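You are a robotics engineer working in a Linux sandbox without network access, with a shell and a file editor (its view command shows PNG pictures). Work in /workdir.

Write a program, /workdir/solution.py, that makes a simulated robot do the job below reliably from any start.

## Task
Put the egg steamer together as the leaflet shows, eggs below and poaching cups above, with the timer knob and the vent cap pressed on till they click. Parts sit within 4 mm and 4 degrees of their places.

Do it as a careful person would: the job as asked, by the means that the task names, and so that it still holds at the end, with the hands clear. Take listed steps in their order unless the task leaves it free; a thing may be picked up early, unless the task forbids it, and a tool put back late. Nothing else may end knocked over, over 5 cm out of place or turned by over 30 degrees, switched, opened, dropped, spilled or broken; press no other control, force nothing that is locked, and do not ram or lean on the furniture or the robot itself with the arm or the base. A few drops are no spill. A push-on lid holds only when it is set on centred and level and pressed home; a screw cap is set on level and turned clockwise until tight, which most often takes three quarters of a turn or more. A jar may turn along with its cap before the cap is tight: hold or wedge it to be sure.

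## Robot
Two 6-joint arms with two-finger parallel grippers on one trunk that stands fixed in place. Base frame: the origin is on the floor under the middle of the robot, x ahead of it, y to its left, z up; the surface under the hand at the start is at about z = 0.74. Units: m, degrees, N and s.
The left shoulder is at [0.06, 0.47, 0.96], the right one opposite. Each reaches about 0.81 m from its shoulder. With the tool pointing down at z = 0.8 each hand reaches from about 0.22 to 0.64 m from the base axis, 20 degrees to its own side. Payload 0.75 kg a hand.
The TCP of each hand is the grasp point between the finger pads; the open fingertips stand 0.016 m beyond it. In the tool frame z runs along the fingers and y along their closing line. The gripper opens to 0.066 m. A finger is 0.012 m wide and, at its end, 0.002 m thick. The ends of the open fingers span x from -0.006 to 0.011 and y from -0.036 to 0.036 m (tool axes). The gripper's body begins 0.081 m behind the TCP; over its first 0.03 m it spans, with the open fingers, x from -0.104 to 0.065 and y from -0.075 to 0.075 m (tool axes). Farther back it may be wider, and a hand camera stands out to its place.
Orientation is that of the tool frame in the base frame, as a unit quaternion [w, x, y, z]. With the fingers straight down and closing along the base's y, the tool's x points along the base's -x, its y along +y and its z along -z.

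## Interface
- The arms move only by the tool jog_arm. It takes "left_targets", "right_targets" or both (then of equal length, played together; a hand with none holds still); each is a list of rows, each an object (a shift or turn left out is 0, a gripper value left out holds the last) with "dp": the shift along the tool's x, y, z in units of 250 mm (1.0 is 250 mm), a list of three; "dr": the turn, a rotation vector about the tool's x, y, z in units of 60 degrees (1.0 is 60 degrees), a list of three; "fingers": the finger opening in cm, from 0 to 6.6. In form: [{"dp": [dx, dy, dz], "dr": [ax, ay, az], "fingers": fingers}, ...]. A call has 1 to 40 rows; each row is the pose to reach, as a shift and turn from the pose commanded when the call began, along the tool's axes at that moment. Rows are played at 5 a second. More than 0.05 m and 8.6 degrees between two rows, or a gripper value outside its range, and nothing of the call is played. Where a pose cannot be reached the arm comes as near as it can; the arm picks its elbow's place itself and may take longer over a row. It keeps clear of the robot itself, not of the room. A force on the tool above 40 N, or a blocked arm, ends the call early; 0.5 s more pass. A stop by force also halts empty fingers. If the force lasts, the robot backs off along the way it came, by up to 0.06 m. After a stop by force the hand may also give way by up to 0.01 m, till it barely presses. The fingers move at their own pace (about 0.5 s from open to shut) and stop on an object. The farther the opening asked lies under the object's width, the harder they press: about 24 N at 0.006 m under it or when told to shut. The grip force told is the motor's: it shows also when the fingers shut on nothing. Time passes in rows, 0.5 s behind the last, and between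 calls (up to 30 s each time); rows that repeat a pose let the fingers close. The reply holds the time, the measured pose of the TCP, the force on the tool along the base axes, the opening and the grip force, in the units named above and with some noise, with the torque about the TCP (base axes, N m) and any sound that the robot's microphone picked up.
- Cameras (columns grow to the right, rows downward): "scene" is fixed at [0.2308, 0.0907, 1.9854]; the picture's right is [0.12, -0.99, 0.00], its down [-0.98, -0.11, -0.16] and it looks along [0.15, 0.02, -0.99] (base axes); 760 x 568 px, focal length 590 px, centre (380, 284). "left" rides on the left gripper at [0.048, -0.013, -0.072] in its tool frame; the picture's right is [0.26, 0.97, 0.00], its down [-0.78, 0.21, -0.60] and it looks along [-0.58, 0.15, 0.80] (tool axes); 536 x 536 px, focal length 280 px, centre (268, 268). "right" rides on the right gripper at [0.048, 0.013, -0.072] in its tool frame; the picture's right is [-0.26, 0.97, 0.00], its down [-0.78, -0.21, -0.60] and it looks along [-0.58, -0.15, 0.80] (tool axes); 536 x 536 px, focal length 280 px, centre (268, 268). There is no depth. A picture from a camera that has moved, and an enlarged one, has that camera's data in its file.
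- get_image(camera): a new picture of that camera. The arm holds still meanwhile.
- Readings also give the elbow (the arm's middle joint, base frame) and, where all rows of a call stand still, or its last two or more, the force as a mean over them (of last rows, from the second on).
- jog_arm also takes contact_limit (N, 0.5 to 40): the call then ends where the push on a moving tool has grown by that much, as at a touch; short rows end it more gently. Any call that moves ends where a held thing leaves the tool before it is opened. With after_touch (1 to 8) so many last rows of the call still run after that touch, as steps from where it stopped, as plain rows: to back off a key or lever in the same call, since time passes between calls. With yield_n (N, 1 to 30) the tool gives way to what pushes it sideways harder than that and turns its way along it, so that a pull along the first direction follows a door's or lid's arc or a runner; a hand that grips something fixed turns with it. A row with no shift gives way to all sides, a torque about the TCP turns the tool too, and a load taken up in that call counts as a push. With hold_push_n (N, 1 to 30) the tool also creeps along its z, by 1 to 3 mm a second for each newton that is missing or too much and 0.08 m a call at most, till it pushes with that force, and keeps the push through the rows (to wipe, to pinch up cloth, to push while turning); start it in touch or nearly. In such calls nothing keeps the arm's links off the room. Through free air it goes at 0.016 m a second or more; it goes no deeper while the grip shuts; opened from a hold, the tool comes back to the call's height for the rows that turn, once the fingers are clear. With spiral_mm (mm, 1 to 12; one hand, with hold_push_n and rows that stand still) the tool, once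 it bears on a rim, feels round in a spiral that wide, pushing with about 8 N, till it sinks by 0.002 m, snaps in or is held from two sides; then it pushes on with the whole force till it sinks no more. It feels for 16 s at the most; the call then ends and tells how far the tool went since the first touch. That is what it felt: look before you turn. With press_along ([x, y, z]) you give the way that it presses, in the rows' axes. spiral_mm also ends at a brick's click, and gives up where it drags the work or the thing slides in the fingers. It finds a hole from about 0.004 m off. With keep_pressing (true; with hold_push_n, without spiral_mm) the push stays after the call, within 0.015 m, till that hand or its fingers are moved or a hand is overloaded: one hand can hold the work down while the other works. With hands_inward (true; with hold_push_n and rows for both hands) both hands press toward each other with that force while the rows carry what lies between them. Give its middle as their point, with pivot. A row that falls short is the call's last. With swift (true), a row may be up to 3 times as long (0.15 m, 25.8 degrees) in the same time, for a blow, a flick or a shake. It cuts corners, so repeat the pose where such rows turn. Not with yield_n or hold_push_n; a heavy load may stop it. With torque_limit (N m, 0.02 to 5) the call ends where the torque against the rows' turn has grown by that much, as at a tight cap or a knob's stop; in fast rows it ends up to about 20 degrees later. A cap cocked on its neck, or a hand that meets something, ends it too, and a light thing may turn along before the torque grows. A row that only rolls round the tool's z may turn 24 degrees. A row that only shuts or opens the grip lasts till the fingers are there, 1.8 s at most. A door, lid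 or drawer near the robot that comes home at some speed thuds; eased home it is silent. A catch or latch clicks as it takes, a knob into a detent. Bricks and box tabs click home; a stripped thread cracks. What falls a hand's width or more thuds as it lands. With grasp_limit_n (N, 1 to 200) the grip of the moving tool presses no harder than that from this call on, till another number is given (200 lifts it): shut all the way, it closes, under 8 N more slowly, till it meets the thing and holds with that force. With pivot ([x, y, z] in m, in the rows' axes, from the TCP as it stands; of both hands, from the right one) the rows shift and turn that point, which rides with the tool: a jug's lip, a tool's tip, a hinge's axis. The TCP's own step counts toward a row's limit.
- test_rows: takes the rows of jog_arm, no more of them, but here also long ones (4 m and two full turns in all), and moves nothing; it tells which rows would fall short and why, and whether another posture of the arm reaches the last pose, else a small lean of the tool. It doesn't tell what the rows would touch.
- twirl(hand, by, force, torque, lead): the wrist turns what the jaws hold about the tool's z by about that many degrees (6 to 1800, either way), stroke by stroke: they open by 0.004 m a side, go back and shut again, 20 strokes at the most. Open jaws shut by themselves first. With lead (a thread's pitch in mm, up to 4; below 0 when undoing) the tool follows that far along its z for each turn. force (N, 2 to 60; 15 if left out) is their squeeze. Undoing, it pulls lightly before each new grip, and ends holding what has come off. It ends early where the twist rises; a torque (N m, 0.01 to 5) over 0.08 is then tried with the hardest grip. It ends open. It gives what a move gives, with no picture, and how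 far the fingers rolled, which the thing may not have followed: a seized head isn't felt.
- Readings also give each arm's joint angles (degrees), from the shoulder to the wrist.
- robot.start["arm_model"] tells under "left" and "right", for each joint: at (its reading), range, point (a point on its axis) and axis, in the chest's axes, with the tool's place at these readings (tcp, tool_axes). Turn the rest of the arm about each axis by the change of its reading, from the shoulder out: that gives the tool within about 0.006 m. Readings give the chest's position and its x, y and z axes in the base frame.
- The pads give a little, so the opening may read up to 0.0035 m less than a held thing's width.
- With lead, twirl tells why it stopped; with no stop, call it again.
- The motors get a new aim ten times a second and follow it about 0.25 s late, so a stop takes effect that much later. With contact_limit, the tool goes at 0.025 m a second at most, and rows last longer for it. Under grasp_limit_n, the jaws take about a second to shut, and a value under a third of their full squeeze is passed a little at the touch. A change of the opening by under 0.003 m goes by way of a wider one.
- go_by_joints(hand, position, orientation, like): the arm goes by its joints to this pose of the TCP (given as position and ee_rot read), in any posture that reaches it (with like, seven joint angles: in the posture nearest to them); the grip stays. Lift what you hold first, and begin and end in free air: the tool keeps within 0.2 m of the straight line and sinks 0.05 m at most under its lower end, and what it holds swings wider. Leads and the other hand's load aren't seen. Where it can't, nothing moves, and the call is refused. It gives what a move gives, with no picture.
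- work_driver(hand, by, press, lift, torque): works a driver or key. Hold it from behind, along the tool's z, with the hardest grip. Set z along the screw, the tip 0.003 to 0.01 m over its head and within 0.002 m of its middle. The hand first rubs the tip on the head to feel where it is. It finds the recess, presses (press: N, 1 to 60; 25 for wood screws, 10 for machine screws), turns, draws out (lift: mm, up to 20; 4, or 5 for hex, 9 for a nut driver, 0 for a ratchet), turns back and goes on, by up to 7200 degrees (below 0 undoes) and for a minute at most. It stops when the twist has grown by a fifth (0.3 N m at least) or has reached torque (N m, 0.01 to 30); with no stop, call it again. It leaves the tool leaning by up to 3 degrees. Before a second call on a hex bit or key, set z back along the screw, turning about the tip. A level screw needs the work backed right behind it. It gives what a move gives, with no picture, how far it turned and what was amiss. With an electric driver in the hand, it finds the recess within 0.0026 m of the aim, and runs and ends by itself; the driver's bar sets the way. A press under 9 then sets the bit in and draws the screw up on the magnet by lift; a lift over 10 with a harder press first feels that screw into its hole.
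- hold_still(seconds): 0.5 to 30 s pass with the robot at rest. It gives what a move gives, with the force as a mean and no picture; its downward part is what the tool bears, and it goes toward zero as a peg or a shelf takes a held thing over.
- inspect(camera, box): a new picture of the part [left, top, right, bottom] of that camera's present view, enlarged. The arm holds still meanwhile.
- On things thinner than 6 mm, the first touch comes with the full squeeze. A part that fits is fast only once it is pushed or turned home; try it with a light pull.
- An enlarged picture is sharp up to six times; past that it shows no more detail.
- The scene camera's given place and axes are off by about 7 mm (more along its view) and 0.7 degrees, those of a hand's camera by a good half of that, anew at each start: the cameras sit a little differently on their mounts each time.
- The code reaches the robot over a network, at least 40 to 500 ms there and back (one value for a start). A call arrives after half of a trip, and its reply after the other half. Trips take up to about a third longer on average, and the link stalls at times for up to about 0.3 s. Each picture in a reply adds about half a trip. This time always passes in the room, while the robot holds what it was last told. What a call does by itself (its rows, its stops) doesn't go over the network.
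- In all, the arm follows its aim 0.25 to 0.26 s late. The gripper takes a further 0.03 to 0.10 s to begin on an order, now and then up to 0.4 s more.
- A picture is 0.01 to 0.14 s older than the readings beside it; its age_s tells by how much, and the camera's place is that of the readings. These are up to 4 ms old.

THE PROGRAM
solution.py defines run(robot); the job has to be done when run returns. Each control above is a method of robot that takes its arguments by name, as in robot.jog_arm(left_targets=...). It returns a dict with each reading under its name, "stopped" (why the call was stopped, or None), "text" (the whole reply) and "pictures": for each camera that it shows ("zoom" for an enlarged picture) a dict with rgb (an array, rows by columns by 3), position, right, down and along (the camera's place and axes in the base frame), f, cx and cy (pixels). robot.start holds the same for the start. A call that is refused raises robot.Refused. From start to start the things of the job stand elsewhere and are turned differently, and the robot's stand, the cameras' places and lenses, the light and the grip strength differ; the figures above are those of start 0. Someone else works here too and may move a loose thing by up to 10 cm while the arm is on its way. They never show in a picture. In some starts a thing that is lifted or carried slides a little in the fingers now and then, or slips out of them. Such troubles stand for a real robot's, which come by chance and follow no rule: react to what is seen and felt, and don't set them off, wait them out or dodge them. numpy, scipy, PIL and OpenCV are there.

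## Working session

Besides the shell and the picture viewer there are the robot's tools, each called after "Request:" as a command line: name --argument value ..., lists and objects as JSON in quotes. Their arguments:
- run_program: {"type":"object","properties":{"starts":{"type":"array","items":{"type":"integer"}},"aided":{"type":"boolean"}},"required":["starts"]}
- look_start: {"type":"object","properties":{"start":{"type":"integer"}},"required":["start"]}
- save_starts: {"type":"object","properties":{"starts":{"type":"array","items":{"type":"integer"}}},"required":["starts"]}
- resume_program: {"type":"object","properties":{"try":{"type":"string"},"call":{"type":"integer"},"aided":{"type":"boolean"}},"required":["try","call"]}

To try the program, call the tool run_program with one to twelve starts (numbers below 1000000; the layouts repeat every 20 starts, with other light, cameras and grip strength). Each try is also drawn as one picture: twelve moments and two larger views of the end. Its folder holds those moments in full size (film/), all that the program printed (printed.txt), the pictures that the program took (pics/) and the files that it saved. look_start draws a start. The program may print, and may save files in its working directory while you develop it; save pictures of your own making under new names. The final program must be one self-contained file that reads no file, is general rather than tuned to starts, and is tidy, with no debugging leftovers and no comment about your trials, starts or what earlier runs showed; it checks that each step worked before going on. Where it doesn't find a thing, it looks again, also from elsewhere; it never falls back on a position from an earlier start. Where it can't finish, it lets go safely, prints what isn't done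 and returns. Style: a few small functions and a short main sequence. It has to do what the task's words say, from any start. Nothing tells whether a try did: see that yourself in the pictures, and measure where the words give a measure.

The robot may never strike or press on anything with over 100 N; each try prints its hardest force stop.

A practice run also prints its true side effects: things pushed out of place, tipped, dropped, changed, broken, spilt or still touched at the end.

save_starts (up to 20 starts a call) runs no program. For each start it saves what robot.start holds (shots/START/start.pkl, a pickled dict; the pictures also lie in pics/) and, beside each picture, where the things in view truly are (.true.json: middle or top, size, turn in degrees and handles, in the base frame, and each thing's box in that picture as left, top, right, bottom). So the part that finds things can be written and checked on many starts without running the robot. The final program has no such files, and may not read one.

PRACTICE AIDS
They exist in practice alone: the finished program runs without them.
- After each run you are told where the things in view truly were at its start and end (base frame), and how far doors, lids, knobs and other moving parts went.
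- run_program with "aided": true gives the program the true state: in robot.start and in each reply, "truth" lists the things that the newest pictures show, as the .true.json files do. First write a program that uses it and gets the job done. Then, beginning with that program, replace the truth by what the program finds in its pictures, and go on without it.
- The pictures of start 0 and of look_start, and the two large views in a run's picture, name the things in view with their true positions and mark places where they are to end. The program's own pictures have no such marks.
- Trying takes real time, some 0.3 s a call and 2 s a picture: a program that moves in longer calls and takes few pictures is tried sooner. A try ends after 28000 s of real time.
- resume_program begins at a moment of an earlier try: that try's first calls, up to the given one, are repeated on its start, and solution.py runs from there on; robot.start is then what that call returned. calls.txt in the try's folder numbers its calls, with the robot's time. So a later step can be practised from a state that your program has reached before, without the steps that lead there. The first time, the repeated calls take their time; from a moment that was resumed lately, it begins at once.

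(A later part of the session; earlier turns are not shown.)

```bash
cd /workdir; cat dev/e_arm.py dev/f_room.py
```

```text
# ---------------------------------------------------------------- the arms

UPPER_ARM, FOREARM, HAND = np.array([60.0, 0, 300]), 300.0, 199.7
JOINT_AXES = (2, 1, 1, 2, 1, 2)
LINK_WEIGHTS = ((1, 7.7, (20, 0, 240)), (2, 3.1, (0, 0, 105)), (3, 4.0, (0, 0, -49)), (4, 1.1, (0, 0, 47)),
                (5, 6.9, (-10, 0, -105)))
GIVE = np.array([0.3, 0.17, 0.107, 0.5, 0.5, 0.5])  # degrees per N m
FRICTION = np.array([0.26, 0.17, 0.5, 0.18, 0.15, 0.33])  # degrees of command that do not move a joint
LOAD_FRICTION = np.array([0, 0.073, 0, 0, 0, 0])
OPEN = 66.0
# Sigmas of an arm's errors: joint zeros, pose of its foot, pose of its camera, bending under weight.
ERROR_SPREAD = np.array([2, 1, 1, 3, 3, 3, 12, 12, 3, 0.2, 0.2, 0.01, 4, 4, 4, 0.5, 0.5, 0.5, 0.03, 0.05, 0.3, 0.3])


class Setback(Exception):
    """A step did not go as planned."""


class Arm:
    """One arm: its kinematics, its calibration, and moves that make up for sag and friction."""

    def __init__(self, robot, side):
        self.robot, self.side = robot, side
        model = robot.start["arm_model"][side]
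        self.foot = shift(1000 * (np.array(robot.start["chest position"]) + model["point"][1]))
        self.outward = np.sign(self.foot[1, 3])
        self.signs = np.array([-self.outward, 1, 1, -self.outward, 1, -self.outward])
        self.errors = np.zeros(len(ERROR_SPREAD))
        self.command = None
        self.load = self.grasp = self.other = None
        self.clicked = False
        self.read(robot.start)
        self.mount = inv(self.links(self.joints)[-1]) @ View(robot.start["pictures"][side]).told

    def links(self, q):
        steps = (self.foot @ rot_z(q[0]), rot_y(q[1]), shift(UPPER_ARM) @ rot_y(q[2]),
                 shift(0, 0, FOREARM) @ rot_z(q[3]), rot_y(q[4]), rot_z(q[5]) @ shift(0, 0, HAND))
        return list(itertools.accumulate(steps, np.matmul))

    def rates(self, q, point=(0, 0, 0)):
        """Shift and turn of a point of the hand for one degree of each joint."""
        links = np.array(self.links(q))
        axes = links[np.arange(6), :3, JOINT_AXES]
        return np.c_[np.radians(np.cross(axes, apply(links[-1], point) - links[:, :3, 3])), axes].T

    def weight_torques(self, q):
        links = np.array(self.links(q))
        axes = links[np.arange(6), :3, JOINT_AXES]
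        torques = np.zeros(6)
        for link, weight, centre in LINK_WEIGHTS:
            lever = apply(links[link], centre) - links[:, :3, 3]
            torques[:link + 1] += weight * (lever[:, 0] * axes[:, 1] - lever[:, 1] * axes[:, 0])[:link + 1] / 1000
        return torques

    def deviation(self, q, errors):
        return errors[:6] + np.r_[0, errors[18:], 0] * self.weight_torques(q)

    def stand(self, errors):
        return self.foot @ from_twist(errors[6:12])

    def tool(self, q=None, errors=None):
        """The true pose of the tool at these joint readings."""
        q, errors = self.joints if q is None else q, self.errors if errors is None else errors
        return self.stand(errors) @ inv(self.foot) @ self.links(q + self.deviation(q, errors))[-1]

    def lens(self, errors=None):
        """The camera's pose in the tool frame."""
        return self.mount @ from_twist((self.errors if errors is None else errors)[12:18])

    def postures(self, poses):
        """Joint readings for many tool poses, bending aside; the elbow is NaN out of reach."""
        poses = inv(self.stand(self.errors)) @ poses
        wrist = poses[..., :3, 3] - HAND * poses[..., :3, 2]
        out, upper, crook = np.hypot(wrist[..., 0], wrist[..., 1]), norm(UPPER_ARM), np.arctan2(*UPPER_ARM[::2])
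        cosine = (out ** 2 + wrist[..., 2] ** 2 - upper ** 2 - FOREARM ** 2) / (2 * upper * FOREARM)
        bend = np.arccos(np.clip(cosine, -1, 1))
        lean = np.arctan2(out, wrist[..., 2]) - np.arctan2(FOREARM * np.sin(bend), upper + FOREARM * np.cos(bend))
        waist, pitch = np.arctan2(wrist[..., 1], wrist[..., 0]), lean + bend
        ahead, left = polar(1, np.degrees(waist)), polar(1, np.degrees(waist) + 90)
        sine, cos = np.sin(pitch)[..., None], np.cos(pitch)[..., None]
        hand = np.stack([ahead * cos - UP * sine, left, ahead * sine + UP * cos], -2) @ poses[..., :3, :3]
        return np.degrees(np.stack([
            waist, lean - crook, np.where(cosine > 1, np.nan, bend + crook),
            np.arctan2(hand[..., 1, 2], hand[..., 0, 2]), np.arccos(np.clip(hand[..., 2, 2], -1, 1)),
            np.arctan2(hand[..., 2, 1], -hand[..., 2, 0])], -1)) - self.errors[:6]

    def posture(self, pose):
        q = self.postures(pose)
        if not within_limits(q, 0):
            raise Setback("a pose is out of reach")
        return q + self.errors[:6] - self.deviation(q, self.errors)

    def read(self, reply):
        """Takes a reply's readings; the pose sharpens the rounded joint angles."""
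        q = np.delete(reply[self.side + "_joint angles"], 2) * self.signs
        told = shift(1000 * np.array(reply[self.side + "_position"]))
        told[:3, :3] = Rotation.from_quat(np.roll(reply[self.side + "_ee_rot"], -1)).as_matrix()
        own = self.links(q)[-1]
        weights = np.repeat([0.25, 0.75], 3)
        miss = weights * np.r_[(told - own)[:3, 3], to_twist(told @ inv(own))[3:]]
        rates = weights[:, None] * self.rates(q)
        self.joints = q + np.linalg.solve(rates.T @ rates + np.eye(6), rates.T @ miss)
        self.opening = 1000 * reply[self.side + "_gripper_width"]
        self.reply = reply

    def call(self, control, **arguments):
        try:
            reply = control(**arguments)
        except self.robot.Refused as refusal:
            raise Setback(str(refusal)) from refusal
        self.read(reply)
        self.other.read(reply)
        self.clicked |= bool(re.search("heard:.*(snap|click)", reply["text"]))
        if self.load:
            self.load.pose = self.tool() @ self.grasp
        if reply["stopped"]:
            self.command = None
            raise Setback(reply["stopped"])

    def go_by_joints(self, q):
        """A move through free air that also makes the commanded pose known."""
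        pose = self.links(q + self.lead(q, 0))[-1]
        self.call(self.robot.go_by_joints, hand=self.side, position=(pose[:3, 3] / 1000).tolist(),
                  orientation=np.roll(Rotation.from_matrix(pose[:3, :3]).as_quat(), 1).tolist(),
                  like=np.insert(q * self.signs, 2, 0).tolist())
        self.command = pose

    def commanded(self):
        """The commanded pose; after a stop it can only be guessed."""
        return self.links(self.joints + self.lead(self.joints, 0))[-1] if self.command is None else self.command

    def send(self, poses, opening=None, **options):
        """Plays commanded poses as rows."""
        track = [self.commanded()]
        for pose in poses:
            count = int(span(track[-1], pose, 49, 8.5)) + 1
            track += [between(track[-1], pose, (k + 1) / count) for k in range(count)]
        for first in range(0, len(track) - 1, 40):
            twists = [to_twist(inv(track[first]) @ pose).round(6) for pose in track[first + 1:first + 41]]
            rows = [{"dp": (t[:3] / 250).tolist(), "dr": (t[3:] / 60).tolist()} for t in twists]
            if opening is not None:
                rows[0]["fingers"] = float(np.clip(opening, 0, OPEN)) / 10
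            self.call(self.robot.jog_arm, **{self.side + "_targets": rows}, **options)
            self.command = None if self.command is None else track[first + len(rows)]

    def ease(self, poses, opening=None, **options):
        """Plays rows that give way to a hard push; they also land more exactly than plain ones."""
        self.send(poses, opening, yield_n=30, **options)

    def lead(self, q, way):
        """How far the command has to lie ahead of joints that move this way (-1, 0 or 1 each)."""
        torques = self.weight_torques(q)
        return way * (FRICTION + LOAD_FRICTION * np.abs(torques)) - GIVE * torques

    def commands(self, path):
        """The commanded poses that take the joints through these postures."""
        poses, last, way = [], self.joints, np.zeros(6)
        for q in path:
            moving = np.abs(q - last) > 0.02
            way = np.where(moving, np.sign(q - last), way)
            last = np.where(moving, q, last)
            poses.append(self.links(q + self.lead(q, way))[-1])
        return poses

    def follow(self, path, play, opening=None):
        play(self.commands([*path, path[-1]]), opening)
        if span(self.tool(), self.tool(path[-1]), 22, 5) > 1:
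            self.command = None
            raise Setback("the arm did not get where it was sent")

    def sweep(self, start, end, pace=38):
        """Postures from one to another, easing in and out."""
        poses = [self.links(q)[-1] for q in np.linspace(start, end, 6)]
        count = int(1.57 * 5 * max(span(a, b, pace, 8.2) for a, b in zip(poses, poses[1:]))) + 1
        return [start + (end - start) * share for share in eased(count)]

    def straight(self, pose, pace):
        """Postures along a straight line, easing in and out."""
        start = self.tool()
        count = int(1.5 * span(start, pose, pace, 6)) + 1
        return [self.posture(between(start, pose, share)) for share in eased(count)]

    def glide(self, pose, pace):
        self.follow(self.straight(pose, pace), self.ease)

    def run_in(self, pose):
        """A way down to a pose that takes up each joint's slack: its first posture and its commands."""
        goal = self.posture(pose)
        elbow = 1 if goal[2] > self.posture(shift(0, 0, 1) @ pose)[2] else -1
        way = np.array([1, 1, elbow, -1, -1, 1])
        back = self.rates(goal, (0, 0, -HAND))[:3] @ (way * [-0.25, 0.2 * elbow - 0.8, -0.8, 0, 0, 0])
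        last = self.links(goal + self.lead(goal, way))[-1]
        return (self.posture(shift(back) @ pose) - way * [0, 0.1, 0.1, 0.7, 0.9, 0.7],
                [shift(back * share) @ last for share in (1, 0.5, 0.15, 0, 0)])

    def land(self, pose, point, tolerance, opening=None):
        """Comes down until a point of the hand is where it would be at this tool pose, ready to sink on."""
        trim = np.zeros(3)
        for attempt in range(7):
            first, poses = self.run_in(pose)
            self.ease(self.commands(self.straight(self.tool(first), 12)) + poses, opening)
            miss = apply(self.tool(), point) - apply(pose, point)
            if norm(miss * [1, 1, 0.3]) < tolerance * (1 + 0.25 * attempt):
                return
            miss *= 0.7 if attempt else 1
            trim += miss
            self.command = shift(miss) @ self.commanded()
            if norm(trim * [1, 1, 0.5]) > 7:
                break
        raise Setback("the hand does not settle")

    def push(self, offset, pace=4):
        """Shifts the command without turning it."""
        start = self.commanded()
        count = int(norm(offset) / pace) + 1
        self.ease([shift(offset * min((k + 1) / count, 1)) @ start for k in range(count + 1)])

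    def sink_to(self, pose):
        self.push(UP * (pose - self.tool())[2, 3])

    def touch_down(self, pose):
        """Sinks until the tool is at the pose's height or is borne, and then stops pushing."""
        self.sink_to(shift(0, 0, 1.5) @ pose)
        lag = 0
        for _ in range(4):
            above = (self.tool() - pose)[2, 3]
            if above < 0.2 or lag > 2.5:
                break
            self.sink_to(shift(0, 0, -0.6) @ pose)
            lag += (self.tool() - pose)[2, 3] + 0.6
        self.ease(self.commands([self.joints] * 2))

    def give(self, force, point):
        """How far the command has to shift for a blocked point of the hand to push with this force."""
        rates = self.rates(self.joints, point)[:3]
        return rates @ (GIVE * np.degrees(rates.T @ force) / 1000)

    def grip(self, opening, **options):
        self.ease([self.commanded()] * 2, opening, **options)

    def bodies(self):
        """The arm's (shape, pose) pairs."""
        links = self.stand(self.errors) @ inv(self.foot) @ self.links(self.joints + self.errors[:6])
        return [(hand_shape(round(self.opening)), self.tool()), (LINK_SHAPE, links[2]),
                (LINK_SHAPE, links[1] @ swing(UP, UPPER_ARM))]


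def span(a, b, length, angle):
    """The step between two poses in units of a length or an angle, whichever counts more."""
    step = to_twist(inv(a) @ b)
    return max(norm(step[:3]) / length, norm(step[3:]) / angle)


def within_limits(q, margin=1.0):
    low = np.array([-100, -60, 17, -150, 4, -173]) + margin * np.array([0, 0, 7, 50, 8, 8])
    high = np.array([100, 70.3, 162, 150, 124, 173]) - margin * np.array([0, 1.5, 8, 50, 8, 8])
    camera_clear = (q[..., 4] < 108 - 8 * margin) | (np.abs(q[..., 5]) < 130 - 8 * margin)
    return ((q > low) & (q < high)).all(-1) & camera_clear


# ---------------------------------------------------------------- things, gaps and routes

PARK = np.array([38.0, 10, 98, -56, 109, 0])


class Thing:
    def __init__(self, kind, pose):
        self.kind, self.shape, self.pose = kind, SHAPES[kind], pose
        self.seated = False
        self.glimpse = None  # its fit in the last picture of the whole table
        self.seatings = 0

    @property
    def middle(self):
        return apply(self.pose, [0, 0, MIDDLE[self.kind]])

    @property
    def skin(self):
        return apply(self.pose, self.shape.skin)


def without(things, *left_out):
    return [thing for thing in things if thing not in left_out]


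def gaps(poses, points, things, far=20):
    """For each pose, the gaps from points that ride on it to each thing and, last, to the table."""
    poses = np.asarray(poses)
    cloud = points @ poses[:, :3, :3].swapaxes(1, 2) + poses[:, None, :3, 3]
    found = np.full((len(poses), len(things) + 1), far, float)
    found[:, -1] = np.minimum(cloud[..., 2].min(1) - TABLE, far)
    owners, cloud = np.repeat(np.arange(len(poses)), len(points)), cloud.reshape(-1, 3)
    x, y, z = cloud.T.copy()
    for k, thing in enumerate(things):
        skin = thing.skin
        low, high = skin.min(0) - far, skin.max(0) + far
        near = np.flatnonzero((z < high[2]) & (x > low[0]) & (x < high[0]) & (y > low[1]) & (y < high[1]))
        if len(near):
            np.minimum.at(found[:, k], owners[near], thing.shape.distance(apply(inv(thing.pose), cloud[near])))
    return found


def raised(arm, q, height):
    """The posture with the tool lifted to at least this height, drawn in or leaning where the arm needs it."""
    pose = arm.tool(q)
    if height <= pose[2, 3]:
        return q
    pose = shift(0, 0, height - pose[2, 3]) @ pose
    inward = unit((arm.foot - pose)[:3, 3] * [1, 1, 0])
    changes = sorted(itertools.product(range(0, 150, 4), range(0, 40, 4)), key=lambda change: change[0] + 6 * change[1])
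    choices = arm.postures(np.array([moved(pose, np.r_[inward * step, np.cross(UP, inward) * lean], pose[:3, 3])
                                     for step, lean in changes]))
    return choices[np.argmax(within_limits(choices, 0) & (choices[:, 2] > min(q[2], 30)))]


def travel(arm, goal, things, opening=None):
    """Takes the hand and its load to a posture, no higher than it takes to clear everything."""
    points = hand_shape(max(round(arm.opening), opening or 0)).skin
    if arm.load:
        points = np.vstack([points, apply(arm.grasp, arm.load.shape.skin)])
    obstacles, routes = without(things, arm.load), []
    for height in TABLE + np.arange(60, 400, 30):
        corners = [arm.joints, raised(arm, arm.joints, height), raised(arm, goal, height), goal]
        if not within_limits(np.array(corners[1:]), -0.1).all():
            continue
        up, across, down = (gaps([arm.tool(q) for q in subdivided(leg, [2, 2, 3, 6, 6, 10])], points, obstacles).min(1)
                            for leg in zip(corners, corners[1:]))
        routes.append((min(up.min() - min(up[0], 12) + 1.5, across.min() - 18, down.min() - min(down[-1], 12) + 1.5), corners))
        if routes[-1][0] > 0:
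            break
    spare, corners = max(routes, key=lambda route: route[0], default=(-99, None))
    if spare < -9:
        raise Setback("there is no free way")
    path = [q for a, b in zip(corners, corners[1:]) if np.abs(a - b).max() > 0.5
            for q in arm.sweep(a, b, 30 if arm.load else 42)]
    arm.follow(path or [goal], arm.send, opening)


def take_posture(arm, posture, things):
    """Takes a posture that is given for the left arm; the right arm mirrors it."""
    posture = posture * np.where([1, 0, 0, 1, 0, 1], arm.outward, 1)
    if np.abs(arm.joints - posture).max() > 3:
        travel(arm, posture, things)
        arm.go_by_joints(posture)
```

```bash
cd /workdir; cat dev/d_vision.py dev/g_sight.py
```

```text
# ---------------------------------------------------------------- fitting shapes to pictures

class View:
    """A picture with its camera. blockers are (shape, pose) pairs that may stand in the way."""

    def __init__(self, picture):
        left, _, right = np.linalg.svd(np.c_[picture["right"], picture["down"], picture["along"]])
        self.told = shift(1000 * np.array(picture["position"]))
        self.told[:3, :3] = left @ right
        self.pose = self.told
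        self.focal = picture["f"]
        self.centre = np.array([picture["cx"], picture["cy"]]) - 0.5
        self.rgb = cv2.GaussianBlur(np.float32(picture["rgb"]), (0, 0), 0.8) + 8
        self.size = np.array(self.rgb.shape[1::-1])
        self.camera, self.blockers = None, []
        self.slack = np.eye(3) * 1e-4  # covariance of the camera's place

    def project(self, points):
        local = apply(inv(self.pose), points)
        return self.centre + self.focal * local[..., :2] / np.maximum(local[..., 2:], 1)

    def ray(self, pixel):
        return self.pose[:3, :3] @ np.r_[(pixel - self.centre) / self.focal, 1]

    def on_level(self, pixel, z):
        ray = self.ray(pixel)
        return self.pose[:3, 3] + ray * (z - self.pose[2, 3]) / ray[2]

    def scale(self, point):
        """Pixels per mm at a point."""
        return self.focal / max(apply(inv(self.pose), point)[2], 20)

    def across(self, point):
        """The matrix that keeps what lies across the line of sight to a point."""
        sight = unit(point - self.pose[:3, 3])
        return np.eye(3) - np.outer(sight, sight)

    def holds(self, pixels, border=3):
        return ((pixels > border) & (pixels < self.size - 1 - border)).all(-1)

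    def colours(self, pixels):
        pixels = np.float32(pixels)
        return cv2.remap(self.rgb, pixels[..., 0], pixels[..., 1], cv2.INTER_LINEAR,
                         borderMode=cv2.BORDER_REPLICATE)

    def visible(self, shape, pose, others=(), rough=False):
        """The edge rows of a shape that neither it nor the blockers nor these other things hide."""
        eye = apply(inv(pose), self.pose[:3, 3])
        rows = shape.outline(eye, rough)
        rows = rows[self.holds(self.project(apply(pose, rows[:, :3])))]
        rows = rows[~shape.hides(rows[:, :3], eye)]
        for other, place in self.blockers + [(thing.shape, thing.pose) for thing in others]:
            into = inv(place) @ pose
            start, end = apply(into, [shape.centre, eye]) - other.centre
            share = np.clip(start @ (start - end) / norm(start - end) ** 2, 0, 1)
            if not other.clear and norm(start + share * (end - start)) < shape.radius + other.radius:
                rows = rows[~other.hides(apply(into, rows[:, :3]), apply(into, eye), 1.0)]
        return rows

    def normals(self, rows, pose):
        """Pixels and outward picture normals of edge rows."""
        points = apply(pose, rows[:, :3])
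        pixels = self.project(points)
        tangents = unit(self.project(points + 0.05 * rows[:, 3:6] @ pose[:3, :3].T) - pixels)
        outward = self.project(points + 0.05 * rows[:, 6:9] @ pose[:3, :3].T) - pixels
        normals = tangents[:, ::-1] * [1, -1]
        return pixels, normals * np.where((normals * outward).sum(1) < 0, -1, 1)[:, None]

    def match(self, rows, pose, reach):
        """For each edge row: its normal, the offset of the likeliest edge, and that edge's weight."""
        pixels, normals = self.normals(rows, pose)
        stride = max(reach / 10, 1)
        steps = stride * np.arange(-min(reach, 10) - 3, min(reach, 10) + 4)
        probes = pixels[:, None] + normals[:, None] * steps[:, None]
        aside = normals[:, None, ::-1] * [1, -1]
        profile = sum(self.colours(probes + k * aside) for k in (-1.7, 0, 1.7)) / 3
        root, log = 10 * np.sqrt(profile), np.log(profile)
        slope = norm(root[:, 3:-1] - root[:, 1:-3], axis=2) / np.sqrt(stride)
        strength = edge_strength(slope, log[:, :-4] - log[:, 4:], rows[:, None, 9:12])
        before, here, after = slope[:, :-2], slope[:, 1:-1], slope[:, 2:]
        strength = np.where((here > before) & (here >= after), strength[:, 1:-1], 0)
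        offsets = steps[3:-3] + 0.5 * stride * (before - after) / np.minimum(before - 2 * here + after, -1e-6)
        best = np.arange(len(rows)), (strength * np.exp(-(steps[3:-3] / reach) ** 2)).argmax(1)
        return normals, np.clip(offsets[best], -reach - 1, reach + 1), strength[best]

    def jacobian(self, points, normals, pivot):
        """Motion along the normals for a shift and a turn (about pivot) of the points."""
        local = apply(inv(self.pose), points)
        pull = np.c_[normals, -(normals * local[:, :2]).sum(1) / local[:, 2]] * self.focal / local[:, 2:]
        pull = pull @ self.pose[:3, :3].T
        return np.c_[pull, np.radians(np.cross(points - pivot, pull))]


def edge_strength(slope, step, cue):
    agrees = np.where(np.any(cue, axis=-1), np.clip((step * cue).sum(-1), 0, 1), 1)
    return agrees * slope ** 2 / (slope ** 2 + 16)


def moved(pose, twist, pivot):
    return shift(pivot + twist[:3]) @ turn(twist[3:]) @ shift(-pivot) @ pose


class Fit:
    """Fits a part's edges to views. spread is the prior's sigma: shift along and turn about x, y, z."""

    def __init__(self, kind, pose, views, spread, others=()):
        self.kind, self.shape, self.views, self.others = kind, SHAPES[kind], views, others
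        self.pose = self.prior = pose
        self.spread = np.array(spread, float)
        self.rough = False
        self.drifts = np.zeros((len(views), 3))
        self.scores = np.zeros(len(views))
        self.counts = np.zeros(len(views))
        self.drift_weights = np.zeros((len(views), 3, 3))

    @property
    def middle(self):
        return apply(self.pose, [0, 0, MIDDLE[self.kind]])

    @property
    def score(self):
        return np.average(self.scores, weights=self.counts + 1e-6)

    def departure(self):
        before = apply(self.prior, [0, 0, MIDDLE[self.kind]])
        return np.r_[self.middle - before, to_twist(self.pose @ inv(self.prior))[3:]]

    def step(self, outlines, reach):
        """One Gauss-Newton step for the pose and for each view's drift.

        A drift along the line of sight stands for an error in the part's apparent size.
        """
        firmness = (reach / 2) ** 3 if len(self.views) > 1 else 1e6
        blocks = [np.diag(1 / self.spread ** 2)]
        for view in self.views:
            across, depth_doubt = view.across(self.middle), 0.4 * view.focal / view.scale(self.middle) / self.shape.radius
            blocks.append(firmness * across @ np.linalg.inv(view.slack) @ across
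                          + (reach / 2) ** 3 * (np.eye(3) - across) / depth_doubt ** 2)
        normal = block_diag(*blocks)
        pull = -normal @ np.r_[self.departure(), self.drifts.ravel()]
        for i, (view, rows) in enumerate(zip(self.views, outlines)):
            slots = np.r_[0:6, 6 + 3 * i:9 + 3 * i]
            self.counts[i], self.scores[i] = len(rows), 0
            if len(rows) >= 8:
                pose = shift(self.drifts[i]) @ self.pose
                normals, offsets, strength = view.match(rows, pose, reach)
                noise = np.hypot(0.5, 0.1 * view.scale(self.middle))
                self.scores[i] = np.sum(strength * np.exp(-0.5 * (offsets / max(noise, 0.2 * reach)) ** 2)) / (len(rows) + 10)
                weights = strength / (1 + (offsets / max(0.7 * reach - 0.6, 1.5 * noise)) ** 2) ** 2 / noise ** 2
                rates = view.jacobian(apply(pose, rows[:, :3]), normals, self.middle)
                rates = np.c_[rates, rates[:, :3]]
                normal[np.ix_(slots, slots)] += rates.T @ (rates * weights[:, None])
                pull[slots] += rates.T @ (weights * offsets)
            self.drift_weights[i] = normal[np.ix_(slots[6:], slots[6:])]
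        normal[:6, :6] += 0.004 * np.eye(6)
        if self.rough or self.kind not in SYMMETRY:
            normal[3:6, 3:6] += 1e4 * np.outer(self.pose[:3, 2], self.pose[:3, 2])
        change = np.linalg.solve(normal, pull)
        self.pose = moved(self.pose, change[:6], self.middle)
        self.drifts += change[6:].reshape(-1, 3)

    def refine(self, *reaches):
        for reach in reaches:
            outlines = [view.visible(self.shape, self.pose, self.others, self.rough) for view in self.views]
            self.step(outlines, reach)
            self.step(outlines, reach)
        return self

    def branch(self, pose, rough=None):
        other = Fit(self.kind, self.prior, self.views, self.spread, self.others)
        other.pose, other.drifts = pose, self.drifts.copy()
        other.rough = self.rough if rough is None else rough
        return other

    def slides(self, radius, count):
        """The likeliest shifts across the first view, within radius: (score, pose) pairs."""
        view = self.views[0]
        rows = view.visible(self.shape, self.pose, self.others, self.rough)
        if len(rows) < 8:
            return [(0, self.pose)]
        rows = rows[::len(rows) // 110 + 1]
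        pixels, normals = view.normals(rows, self.pose)
        pitch = max(1.5, radius * view.scale(self.middle) / 16)
        axis = pitch * np.arange(-16, 17)
        axis = axis[np.abs(axis) < radius * view.scale(self.middle) + pitch]
        grid = np.stack(np.meshgrid(axis, axis), -1).reshape(-1, 1, 2)
        inner, outer = (view.colours(pixels + grid + s * (0.5 * pitch + 0.7) * normals) for s in (-1, 1))
        slope = 10 * norm(np.sqrt(inner) - np.sqrt(outer), axis=2)
        votes = edge_strength(slope, np.log(inner / outer), rows[:, 9:12]).mean(1).reshape(len(axis), -1)
        votes = np.where(votes >= cv2.dilate(votes, np.ones((3, 3))), votes, 0).ravel()
        centre, found = view.project(self.middle), []
        for best in np.argsort(-votes)[:count]:
            offset = (view.ray(centre + grid[best, 0]) - view.ray(centre)) * view.focal / view.scale(self.middle)
            ray, weights = unit(view.ray(centre + grid[best, 0])), 1 / self.spread[:3] ** 2
            offset -= ray * ((weights * ray) @ offset) / ((weights * ray) @ ray)
            found.append((votes[best], shift(offset) @ self.pose))
        return found

    def search(self, radius, count=3):
        """The best fit within radius of the present pose."""
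        reach = int(np.clip(0.3 * radius * self.views[0].scale(self.middle), 4, 12))
        poses = [self.pose] + [pose for _, pose in self.slides(radius, count)]
        return best_of([self.branch(pose).refine(reach, reach // 2 + 1, 2) for pose in poses]).refine(3, 2)

    def shake(self, *jolts):
        """Leaves a false optimum, if this is one, by trying these turns about the part's own axes."""
        best, pivot = self, UP * MIDDLE[self.kind]
        for _ in range(3):
            tried = best_of([best.branch(best.pose @ moved(np.eye(4), np.r_[0, 0, 0, jolt] * sign, pivot)).refine(12, 6, 4, 2)
                             for jolt in jolts for sign in (-1, 1)])
            if tried.score < best.score + 0.01:
                break
            best = tried
        return best


def best_of(fits):
    return max(fits, key=lambda fit: fit.score)


# ---------------------------------------------------------------- the cameras

class Eyes:
    """Takes pictures and gives them the calibrated places of their cameras."""

    def __init__(self, robot, arms):
        self.robot, self.arms = robot, {arm.side: arm for arm in arms}
        self.whole = {name: View(picture) for name, picture in robot.start["pictures"].items()}
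        self.scene = self.whole["scene"].told

    def place(self, camera):
        return self.scene if camera == "scene" else self.arms[camera].tool() @ self.arms[camera].lens()

    def view(self, camera, points=None):
        """A new picture, enlarged to these points; None if they are out of sight."""
        whole, frame = self.whole[camera], None
        whole.pose = self.place(camera)
        if points is not None:
            pixels = whole.project(points)
            if whole.holds(pixels).mean() < 0.25:
                return None
            low, high = np.maximum(pixels.min(0), 0), np.minimum(pixels.max(0), whole.size)
            size = np.clip(high - low, whole.size.max() / 6, whole.size)
            corner = np.clip((low + high - size) / 2, 0, whole.size - size)
            frame = np.r_[corner, corner + size].round().astype(int).tolist() if (size < 0.85 * whole.size).any() else None
        reply = self.robot.inspect(camera=camera, box=frame) if frame else self.robot.get_image(camera=camera)
        view = View(reply["pictures"]["zoom" if frame else camera])
        view.camera, view.pose = camera, whole.pose
        view.slack = np.eye(3) * (0.3 if camera == "scene" else 2)
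        for side, arm in self.arms.items():
            view.blockers += [(fingers_shape(round(arm.opening)), arm.tool())] if side == camera else arm.bodies()
        return view


def ball(centre, radius):
    return centre + np.vstack([circle(radius * np.cos(a), 8, radius * np.sin(a)) for a in (-1, 0, 1)])


def base_misfits(arm, errors, sightings, base):
    """How far the base, as seen from each posture, lies from where it stands, in sigmas."""
    lens, misfits = arm.lens(errors), []
    centre = shift(35, 0, 50)
    for q, seen in sightings:
        expected = inv(arm.tool(q, errors) @ lens) @ base.pose @ centre
        sight = (seen @ centre)[:3, 3]
        miss = (sight - expected[:3, 3]) @ swing(UP, sight)[:3, :3]
        misfits += [miss / np.hypot(0.25, norm(sight) * np.array([0.0008, 0.0008, 0.002])),
                    to_twist(inv(expected) @ seen)[3:] / 0.12]
    return np.concatenate(misfits)


def slopes(function, x):
    value = function(x)
    return value, np.array([(function(x + 0.01 * step) - value) / 0.01 for step in np.eye(len(x))]).T


def solve_errors(arm, sightings, base):
    """Robust least squares for the arm's errors; returns each sighting's worst misfit."""
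    for _ in range(3):
        misfits, rates = slopes(lambda errors: base_misfits(arm, errors, sightings, base), arm.errors)
        weights = np.ones(len(misfits))
        for _ in range(5):
            step = np.linalg.solve(rates.T @ (rates * weights[:, None]) + np.diag(ERROR_SPREAD ** -2.0),
                                   -rates.T @ (weights * misfits) - arm.errors / ERROR_SPREAD ** 2)
            worst = np.abs(misfits + rates @ step).reshape(-1, 6).max(1)
            weights = np.repeat(1 / (1 + (worst / 3) ** 4), 6)
        arm.errors = arm.errors + step
        if np.abs(step).max() < 1:
            break
    return worst


def viewpoints(arm, base, things, count):
    """Postures as unlike as can be from which the hand's camera sees the base, in a short tour."""
    random, postures = np.random.default_rng(0), []
    marks = apply(base.pose, np.vstack([circle(91, 10, 65), [(162, 62, 34), (162, -62, 34)]]))
    ahead = heading(base.middle - arm.foot[:3, 3])
    while len(postures) < 12 * count:
        around, steep, distance, nod, aside, roll = random.uniform([-80, 10, 170, -24, -15, -150], [80, 55, 420, -8, 15, 150])
        camera = (shift(marks.mean(0)) @ rot_z(ahead + around) @ rot_y(180 - steep) @ shift(0, 0, -distance)
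                  @ rot_z(90 + roll * random.uniform()) @ turn([nod, aside, 0]))
        pose = camera @ inv(arm.mount)
        q, local = arm.postures(pose), apply(inv(camera), marks)
        if not within_limits(q) or q[2] < 32 or (np.abs(local[:, :2]) > 0.85 * local[:, 2:]).any():
            continue
        hand = apply(pose, hand_shape(OPEN).skin)
        if hand[:, 2].min() > max(thing.skin[:, 2].max() for thing in things if thing.kind != "leaflet") + 35:
            if hand[:, 0].max() < base.middle[0] + 70:
                postures.append(q)
    postures, scale = np.array(postures), np.array([12, 25, 35, 30, 25, 70])
    chosen = [np.argmin(norm((postures - postures.mean(0)) / scale, axis=1))]
    while len(chosen) < count:
        chosen.append(np.argmax(norm((postures[:, None] - postures[chosen]) / scale, axis=2).min(1)))
    tour = [chosen.pop(0)]
    while chosen:
        chosen.sort(key=lambda k: np.abs(postures[k] - postures[tour[-1]]).max())
        tour.append(chosen.pop(0))
    return postures[tour]


def sight_base(view, base, things, doubt):
    """The base's pose as a hand's camera sees it, or None. doubt is the pointing error to allow for."""
    eye = view.pose[:3, 3]
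    fit = Fit("base", base.pose, [view], [40, 40, 40, 8, 8, 8], without(things, base))
    fits = []
    for _, pose in [(0, base.pose)] + fit.slides(doubt / 57 * (norm(base.middle - eye) + 130), 5):
        turned = moved(base.pose, to_twist(swing(base.pose[:3, 3] - eye, pose[:3, 3] - eye)), eye)
        fits.append(fit.branch(turned).refine(*(14, 10)[:2 * (doubt > 2)], 7, 4, 2))
    fit = best_of(fits).search(6).shake((4, 0, 0), (0, 4, 0), (0, 0, 5))
    return inv(view.pose) @ fit.pose if fit.score > 0.4 else None


def calibrate(eyes, arm, base, things):
    """Finds the arm's joint and camera errors by looking at the base from many postures."""
    sightings, misfits = [], []
    for q in [*viewpoints(arm, base, things, 11), None]:
        if q is None:
            take_posture(arm, PARK, things)
        else:
            travel(arm, q, things)
        doubt = (9, 8, 5, 3, 2)[min(len(sightings), 4)]
        view = eyes.view(arm.side, np.vstack([base.skin[::5] + offset for offset in circle(8 + 9 * doubt, 4)]))
        seen = view and sight_base(view, base, things, doubt)
        if seen is not None:
            sightings.append((arm.joints, seen))
            misfits = solve_errors(arm, sightings, base)
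    if np.sum(np.less(misfits, 4)) < 8:
        raise Setback(f"the {arm.side} hand's camera does not see the base where it should")
```

```bash
cd /workdir; cat dev/h_find.py dev/i_bench.py
```

```text
# ---------------------------------------------------------------- finding the parts

# How each part shows from above: the least and greatest radius of its outline, the circle (radius, height
# over its middle) on which its colour is taken, and that colour against the wood as log R/G, log B/G, log sum.
LOOKS = {
    "base": ((86, 92), (87, 15), (-0.21, 0.23, 0.5)), "rack": ((73, 77), (25, -3), (-0.23, 0.32, -0.6)),
    "tier": ((88, 93), (74, 0), (-0.24, 0.26, 0.65)), "ring": ((80, 87), (84, 0), (-0.16, 0.23, -0.2)),
    "lid": ((82, 92), (62, -10), (-0.23, 0.3, 0.15)), "egg": ((20, 29), (14, 0), (0.13, -0.05, 0.05)),
    "cup": ((17, 27), (9, 0), (0.58, 0.24, -0.65)), "beaker": ((18, 32), (9, 15), (-0.55, 0.56, -0.5)),
    "cap": ((12, 17), (6, 0), (0.67, 0.23, -0.1)), "knob": ((15, 21), (9, 0), (-0.24, 0.35, -0.65)),
}
FURNITURE = {"leaflet": (1, 740), "tray": (1, 400), "board": (2, 490)}  # how many, and about how far ahead
LYING = {"egg": 95, "cup": 81, "beaker": 88, "cap": 90, "knob": 90}  # the tilt of a part on its side
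LARGE = ("tier", "base", "rack", "lid", "ring")
WORKTOP = np.stack(np.meshgrid(np.arange(200.0, 800, 2), np.arange(-720.0, 720, 2), [TABLE], indexing="ij"), -1)[:, :, 0]


def of_kind(things, *kinds):
    return [thing for thing in things if thing.kind in kinds]


def tints(colours):
    return np.log(np.stack([colours[..., 0] / colours[..., 1], colours[..., 2] / colours[..., 1], colours.sum(-1)], -1))


def attitudes(kind):
    """The ways in which a part may rest, as turns about its middle."""
    if kind in FURNITURE:
        return [rot_z(angle) for angle in range(-8, 9, 4)]
    leans = {"egg": (50, 95), "cup": (25, 85), "beaker": (89,), "cap": (30, 90), "knob": (25, 90)}.get(kind, ())
    return ([rot_z(angle) for angle in range(0, SYMMETRY.get(kind, 1), 9 if kind == "base" else 18)]
            + [turn(polar(lean, angle)) for lean in leans for angle in range(0, 360, 90 if lean < 60 else 60)])


def resting(kind, spot, attitude, things):
    """The pose of a part let down over this spot until it meets the table or a board, if these are near."""
    pose = shift(spot[0], spot[1], TABLE) @ attitude
    if kind in (*FURNITURE, "base"):
        return pose
    pose = pose @ shift(0, 0, -MIDDLE[kind])
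    pose[2, 3] += TABLE - apply(pose, SHAPES[kind].skin)[:, 2].min()
    poses = [shift(0, 0, z) @ pose for z in (0, BOARD, 12.5, 22)]
    pose = poses[np.argmax(gaps(poses, SHAPES[kind].skin, of_kind(things, *FURNITURE)).min(1) > -3)]
    above = spot[2] - apply(pose, UP * MIDDLE[kind])[2]
    return shift(0, 0, above * (above > 20)) @ pose


class Survey:
    """A camera's picture of the table, and the places in it where a part may be."""

    def __init__(self, view):
        self.view = view
        samples = WORKTOP[50:250:4, 135:585:4]
        self.wood = np.median(self.tints(samples)[view.holds(view.project(samples))], axis=0)

    def tints(self, points):
        return tints(self.view.colours(self.view.project(points)))

    def likeness(self, kind, middles):
        """How well the colour at these places suits the part, from 0 to 1."""
        _, (radius, z), tint = LOOKS[kind]
        seen = np.median(self.tints(np.array(middles)[:, None] + circle(radius, 16, z)), axis=1) - self.wood
        spread = np.array([0.06, 0.1, 0.45]) + np.array([0.4, 0.15, 0.9]) * abs(tint[0])
        return 1 / (1 + (((seen - tint) / spread) ** 2).sum(1) ** 2 / 6)

    def roundness(self, kind, plan):
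        """For each point of a level plan, how much of an outline of the part's size runs round it."""
        (least, greatest), _, _ = LOOKS[kind]
        picture = cv2.GaussianBlur(self.tints(plan) * np.float32([200, 100, 40]), (0, 0), 0.8)
        along_x, along_y = np.gradient(picture, axis=(0, 1))
        votes = np.zeros(plan.shape[:2], np.float32)
        for way in np.float32(circle(1, 24)[:12, :2]):
            slope = np.maximum(norm(way[0] * along_x + way[1] * along_y, axis=2)
                               - norm(way[1] * along_x - way[0] * along_y, axis=2), 0)
            for side in (-1, 1):
                steps = {tuple(np.int32(np.round(side * way * r / 2))) for r in range(least, greatest + 1)}
                best = np.max([np.roll(slope, step, (0, 1)) for step in steps], axis=0)
                votes += np.log(0.1 + best ** 2 / (best ** 2 + 10)) / 24
        return np.exp(2 * cv2.GaussianBlur(votes, (0, 0), 1)) * self.view.holds(self.view.project(plan))

    def spots(self, kind):
        """The places where the part may be, the likeliest first."""
        plan = WORKTOP + UP * (MIDDLE[kind] + 5)
        votes = self.roundness(kind, plan + UP * LOOKS[kind][1][1])
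        peaks = (votes > 0) & (votes >= cv2.dilate(votes, np.ones((15, 15))))
        return plan[peaks][np.argsort(-votes[peaks] * self.likeness(kind, plan[peaks]))[:60]]

    def candidates(self, kind, things):
        """The likeliest free spots on the table and then, for a small part, those on the large ones."""
        spots, large = self.spots(kind), of_kind(things, *LARGE)
        free = [spot for spot in spots if vacant(kind, spot, things)]
        yield from free[:2]
        if kind not in LARGE:
            perches = [self.perch(kind, spot, large) for spot in spots[:12] if not vacant(kind, spot, large)]
            yield from [spot for spot in perches if vacant(kind, spot, without(things, *large))][:3]
        yield from free[2:4]

    def perch(self, kind, spot, things):
        """Where the line of sight to a spot comes down on these things."""
        points = spot + np.arange(260, -1, -3)[:, None] * unit(self.view.pose[:3, 3] - spot)
        clear = gaps([shift(point) for point in points], circle(12, 6, -0.8 * MIDDLE[kind]), things).min(1) > 1
        return points[-1 if clear.all() else clear.argmin()]


def vacant(kind, spot, things):
    """Whether a part's middle can be at this spot for the known things."""
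    for thing in things:
        apart = norm((spot - thing.middle)[:2])
        if kind == thing.kind and apart < SHAPES[kind].radius:
            return False
        if kind in LOOKS and thing.kind in LOOKS and apart < 0.6 * LOOKS[kind][0][0] + LOOKS[thing.kind][0][0]:
            return False
    return True


def identify(kind, spot, views, things):
    """The best fit of a thing near a spot, whichever way it rests."""
    def starts(spot):
        spread = [30, 30, 0.1, 0.01, 0.01, 20] if kind in FURNITURE else [20, 20, 6, 20, 20, 20]
        return [Fit(kind, resting(kind, spot, attitude, things), views, spread, things) for attitude in attitudes(kind)]

    fits = starts(spot)
    if kind in FURNITURE:
        return best_of([fit.search(75) for fit in fits])
    if kind in LARGE:
        middle = fits[0].branch(fits[0].pose, rough=True).search(28).middle
        fits = sorted((fit.refine(20, 12, 6) for fit in starts(middle)), key=lambda fit: fit.score)
        return best_of([fit.refine(10, 5, 3, 2) for fit in fits[-3:]]).shake((6, 0, 0), (0, 6, 0))
    fits = sorted((fit.branch(fit.pose, rough=True).refine(36, 20, 10) for fit in fits), key=lambda fit: fit.score)
    best = best_of([fit.branch(fit.pose, rough=False).refine(20, 12, 6, 4, 2) for fit in fits[-3:]])
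    if kind == "egg" or tilt(best.pose) > 60:
        best = best.shake((180, 0, 0))
    return best.shake((15, 0, 0), (0, 15, 0)).refine(4, 2)


# ---------------------------------------------------------------- keeping track of the parts

KIT = {"tier": 1, "rack": 1, "lid": 1, "ring": 1, "beaker": 1, "cup": 4, "cap": 1, "knob": 1, "egg": 5}
LEAST_SCORE = {"base": 0.4, "tier": 0.45, "rack": 0.33, "lid": 0.28, "ring": 0.14, "beaker": 0.3, "cup": 0.27,
               "cap": 0.35, "knob": 0.35, "egg": 0.35}
LOOKOUTS = np.array([[waist, 15, 85, 0, 105, 0] for waist in (0, -45)], float)
NOWHERE = shift(0, 0, -1000)


class Bench:
    """The arms, the cameras, and what they know to be on the table."""

    def __init__(self, robot):
        self.arms = [Arm(robot, side) for side in ("left", "right")]
        self.arms[0].other, self.arms[1].other = self.arms[::-1]
        self.eyes = Eyes(robot, self.arms)
        self.base = Thing("base", NOWHERE)
        self.things = [Thing("trunk", np.eye(4)), Thing("clutter", np.eye(4)), self.base]
        self.tried = []  # tool poses that did not get the present part seated

    def park(self):
        for arm in sorted(self.arms, key=lambda arm: -arm.tool()[1, 3] * arm.outward):
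            take_posture(arm, PARK, self.things)

    def views(self, points, first="scene"):
        cameras = sorted(("scene", "left", "right"), key=lambda camera: camera != first)
        return [view for camera in cameras if (view := self.eyes.view(camera, points))]

    def surveys(self):
        """Looks at the table with the fixed camera and then with each hand from above."""
        yield Survey(self.eyes.view("scene"))
        for arm in self.arms:
            for posture in LOOKOUTS:
                take_posture(arm, posture, self.things)
                yield Survey(self.eyes.view(arm.side))
            self.park()
        yield Survey(self.eyes.view("scene"))

    def move(self, thing, pose):
        """Notes a new pose; the base takes the seated parts along."""
        if thing is self.base:
            for rider in self.things:
                rider.pose = pose @ inv(thing.pose) @ rider.pose if rider.seated else rider.pose
        thing.pose = pose

    def find_base(self):
        """Finds the base and levels the fixed camera on it; everything else is measured against the two."""
        for survey in self.surveys():
            for spot in survey.spots("base")[:4]:
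                view = self.eyes.view("scene", ball(spot, 185))
                fit = view and identify("base", spot, [view], [])
                if fit and fit.score > 0.55:
                    level = moved(np.eye(4), to_twist(swing(fit.pose[:3, 2], UP)), self.eyes.scene[:3, 3])
                    level = shift(0, 0, TABLE - (level @ fit.pose)[2, 3]) @ level
                    self.eyes.scene, self.base.pose = level @ self.eyes.scene, level @ fit.pose
                    return self.park()
        raise Setback("the base is not to be seen")

    def take_stock(self):
        """Places the furniture, and each part at its likeliest spot until it is looked at closely."""
        survey = Survey(self.eyes.view("scene"))
        self.things = without(self.things, *of_kind(self.things, "clutter"))
        for kind, (count, x) in FURNITURE.items():
            fits = [identify(kind, [x, y, TABLE], [survey.view], self.things) for y in range(-500, 501, 125)]
            for _ in range(count):
                self.things.append(Thing(kind, best_of(f for f in fits if vacant(kind, f.middle, self.things)).pose))
        for kind, count in KIT.items():
            spots = survey.spots(kind)
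            for _ in range(count):
                poses = (resting(kind, spot, np.eye(4), self.things) for spot in spots if vacant(kind, spot, self.things))
                self.things.append(Thing(kind, next(poses, NOWHERE)))

    def locate(self, thing, survey):
        """Looks closely for a part where it was, then where the survey suggests."""
        kind = thing.kind
        others = [other for other in without(self.things, thing) if not (other.seated and thing is self.base)]
        for spot in itertools.chain([] if thing.pose is NOWHERE else [thing.middle], survey.candidates(kind, others)):
            views = self.views(ball(spot, thing.shape.radius + 25), survey.view.camera)
            fit = views and identify(kind, spot, views, others)
            if (fit and fit.score > LEAST_SCORE[kind] and survey.likeness(kind, [fit.middle])[0] > 0.02
                    and vacant(kind, fit.middle, of_kind(others, kind))):
                return self.move(thing, fit.pose)
        self.move(thing, NOWHERE)

    def review(self, wanted):
        """With the arms parked, follows up whatever has moved; searches on while a wanted kind is missing."""
        loose = [thing for thing in of_kind(self.things, "base", *KIT) if not thing.seated]
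        for survey in self.surveys():
            for thing in loose:
                if thing.pose is NOWHERE or self.has_moved(thing, survey.view):
                    self.locate(thing, survey)
                thing.glimpse = self.glimpse(thing, survey.view) if survey.view.camera == "scene" else None
            loose = [thing for thing in loose if thing.pose is NOWHERE]
            if not of_kind(loose, "base", wanted):
                return self.park()
        raise Setback(f"the {loose[0].kind} is not to be seen")

    def glimpse(self, thing, view):
        fit = Fit(thing.kind, thing.pose, [view], [4, 4, 0.1, 0.1, 0.1, 1], without(self.things, thing)).refine(3, 2)
        return fit.score, fit.middle

    def has_moved(self, thing, view):
        if thing.glimpse is None:
            return True
        score, middle = self.glimpse(thing, view)
        return score < 0.7 * thing.glimpse[0] or norm(middle - thing.glimpse[1]) > 2.5

    def steamer_views(self, support, part, first="scene"):
        """Views of the steamer and a part over it, lined up on the base and on what will bear the part."""
        anchors = [self.base] + without([support], self.base)
        views = self.views(np.vstack([thing.skin[::3] + offset for thing in anchors + [part]
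                                      for offset in circle(14, 4)]), first)
        for anchor in anchors:
            fit = Fit(anchor.kind, anchor.pose, views, [2, 2, 0.05, 0.03, 0.03, 2], without(self.things, anchor))
            fit = best_of([fit.branch(fit.pose).refine(*reaches) for reaches in ((4, 3, 2), (16, 9, 5, 3, 2))])
            if fit.score < LEAST_SCORE[anchor.kind] * 0.7:
                raise Setback(f"the {anchor.kind} is not where it was")
            self.move(anchor, fit.pose)
            for view, drift, weights in zip(views, fit.drifts, fit.drift_weights):
                view.pose = shift(-view.across(fit.middle) @ drift) @ view.pose
                view.slack = np.linalg.inv(weights) + 0.04 * np.eye(3)
        return views

    def refit(self, thing, views, spread=(4, 4, 4, 5, 5, 5)):
        """Measures a part that is about where it is thought to be; tells whether it was there."""
        fit = Fit(thing.kind, thing.pose, views, spread, without(self.things, thing))
        fit = best_of([fit.search(8), fit.branch(fit.pose).refine(24, 14, 8, 4, 2)]).shake((7, 0, 0), (0, 7, 0))
        if fit.score > LEAST_SCORE[thing.kind]:
            thing.pose = fit.pose
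        return thing.pose is fit.pose

    def confirm(self, thing, arm):
        """Measures a part with the hand that is about to touch it."""
        expected, view = thing.middle, self.eyes.view(arm.side, ball(thing.middle, thing.shape.radius + 20))
        if not (view and self.refit(thing, [view], (3, 3, 2, 0.5, 0.5, 0.5))) or norm(thing.middle - expected) > 8:
            thing.glimpse = None
            raise Setback(f"the {thing.kind} is not where it was")
```

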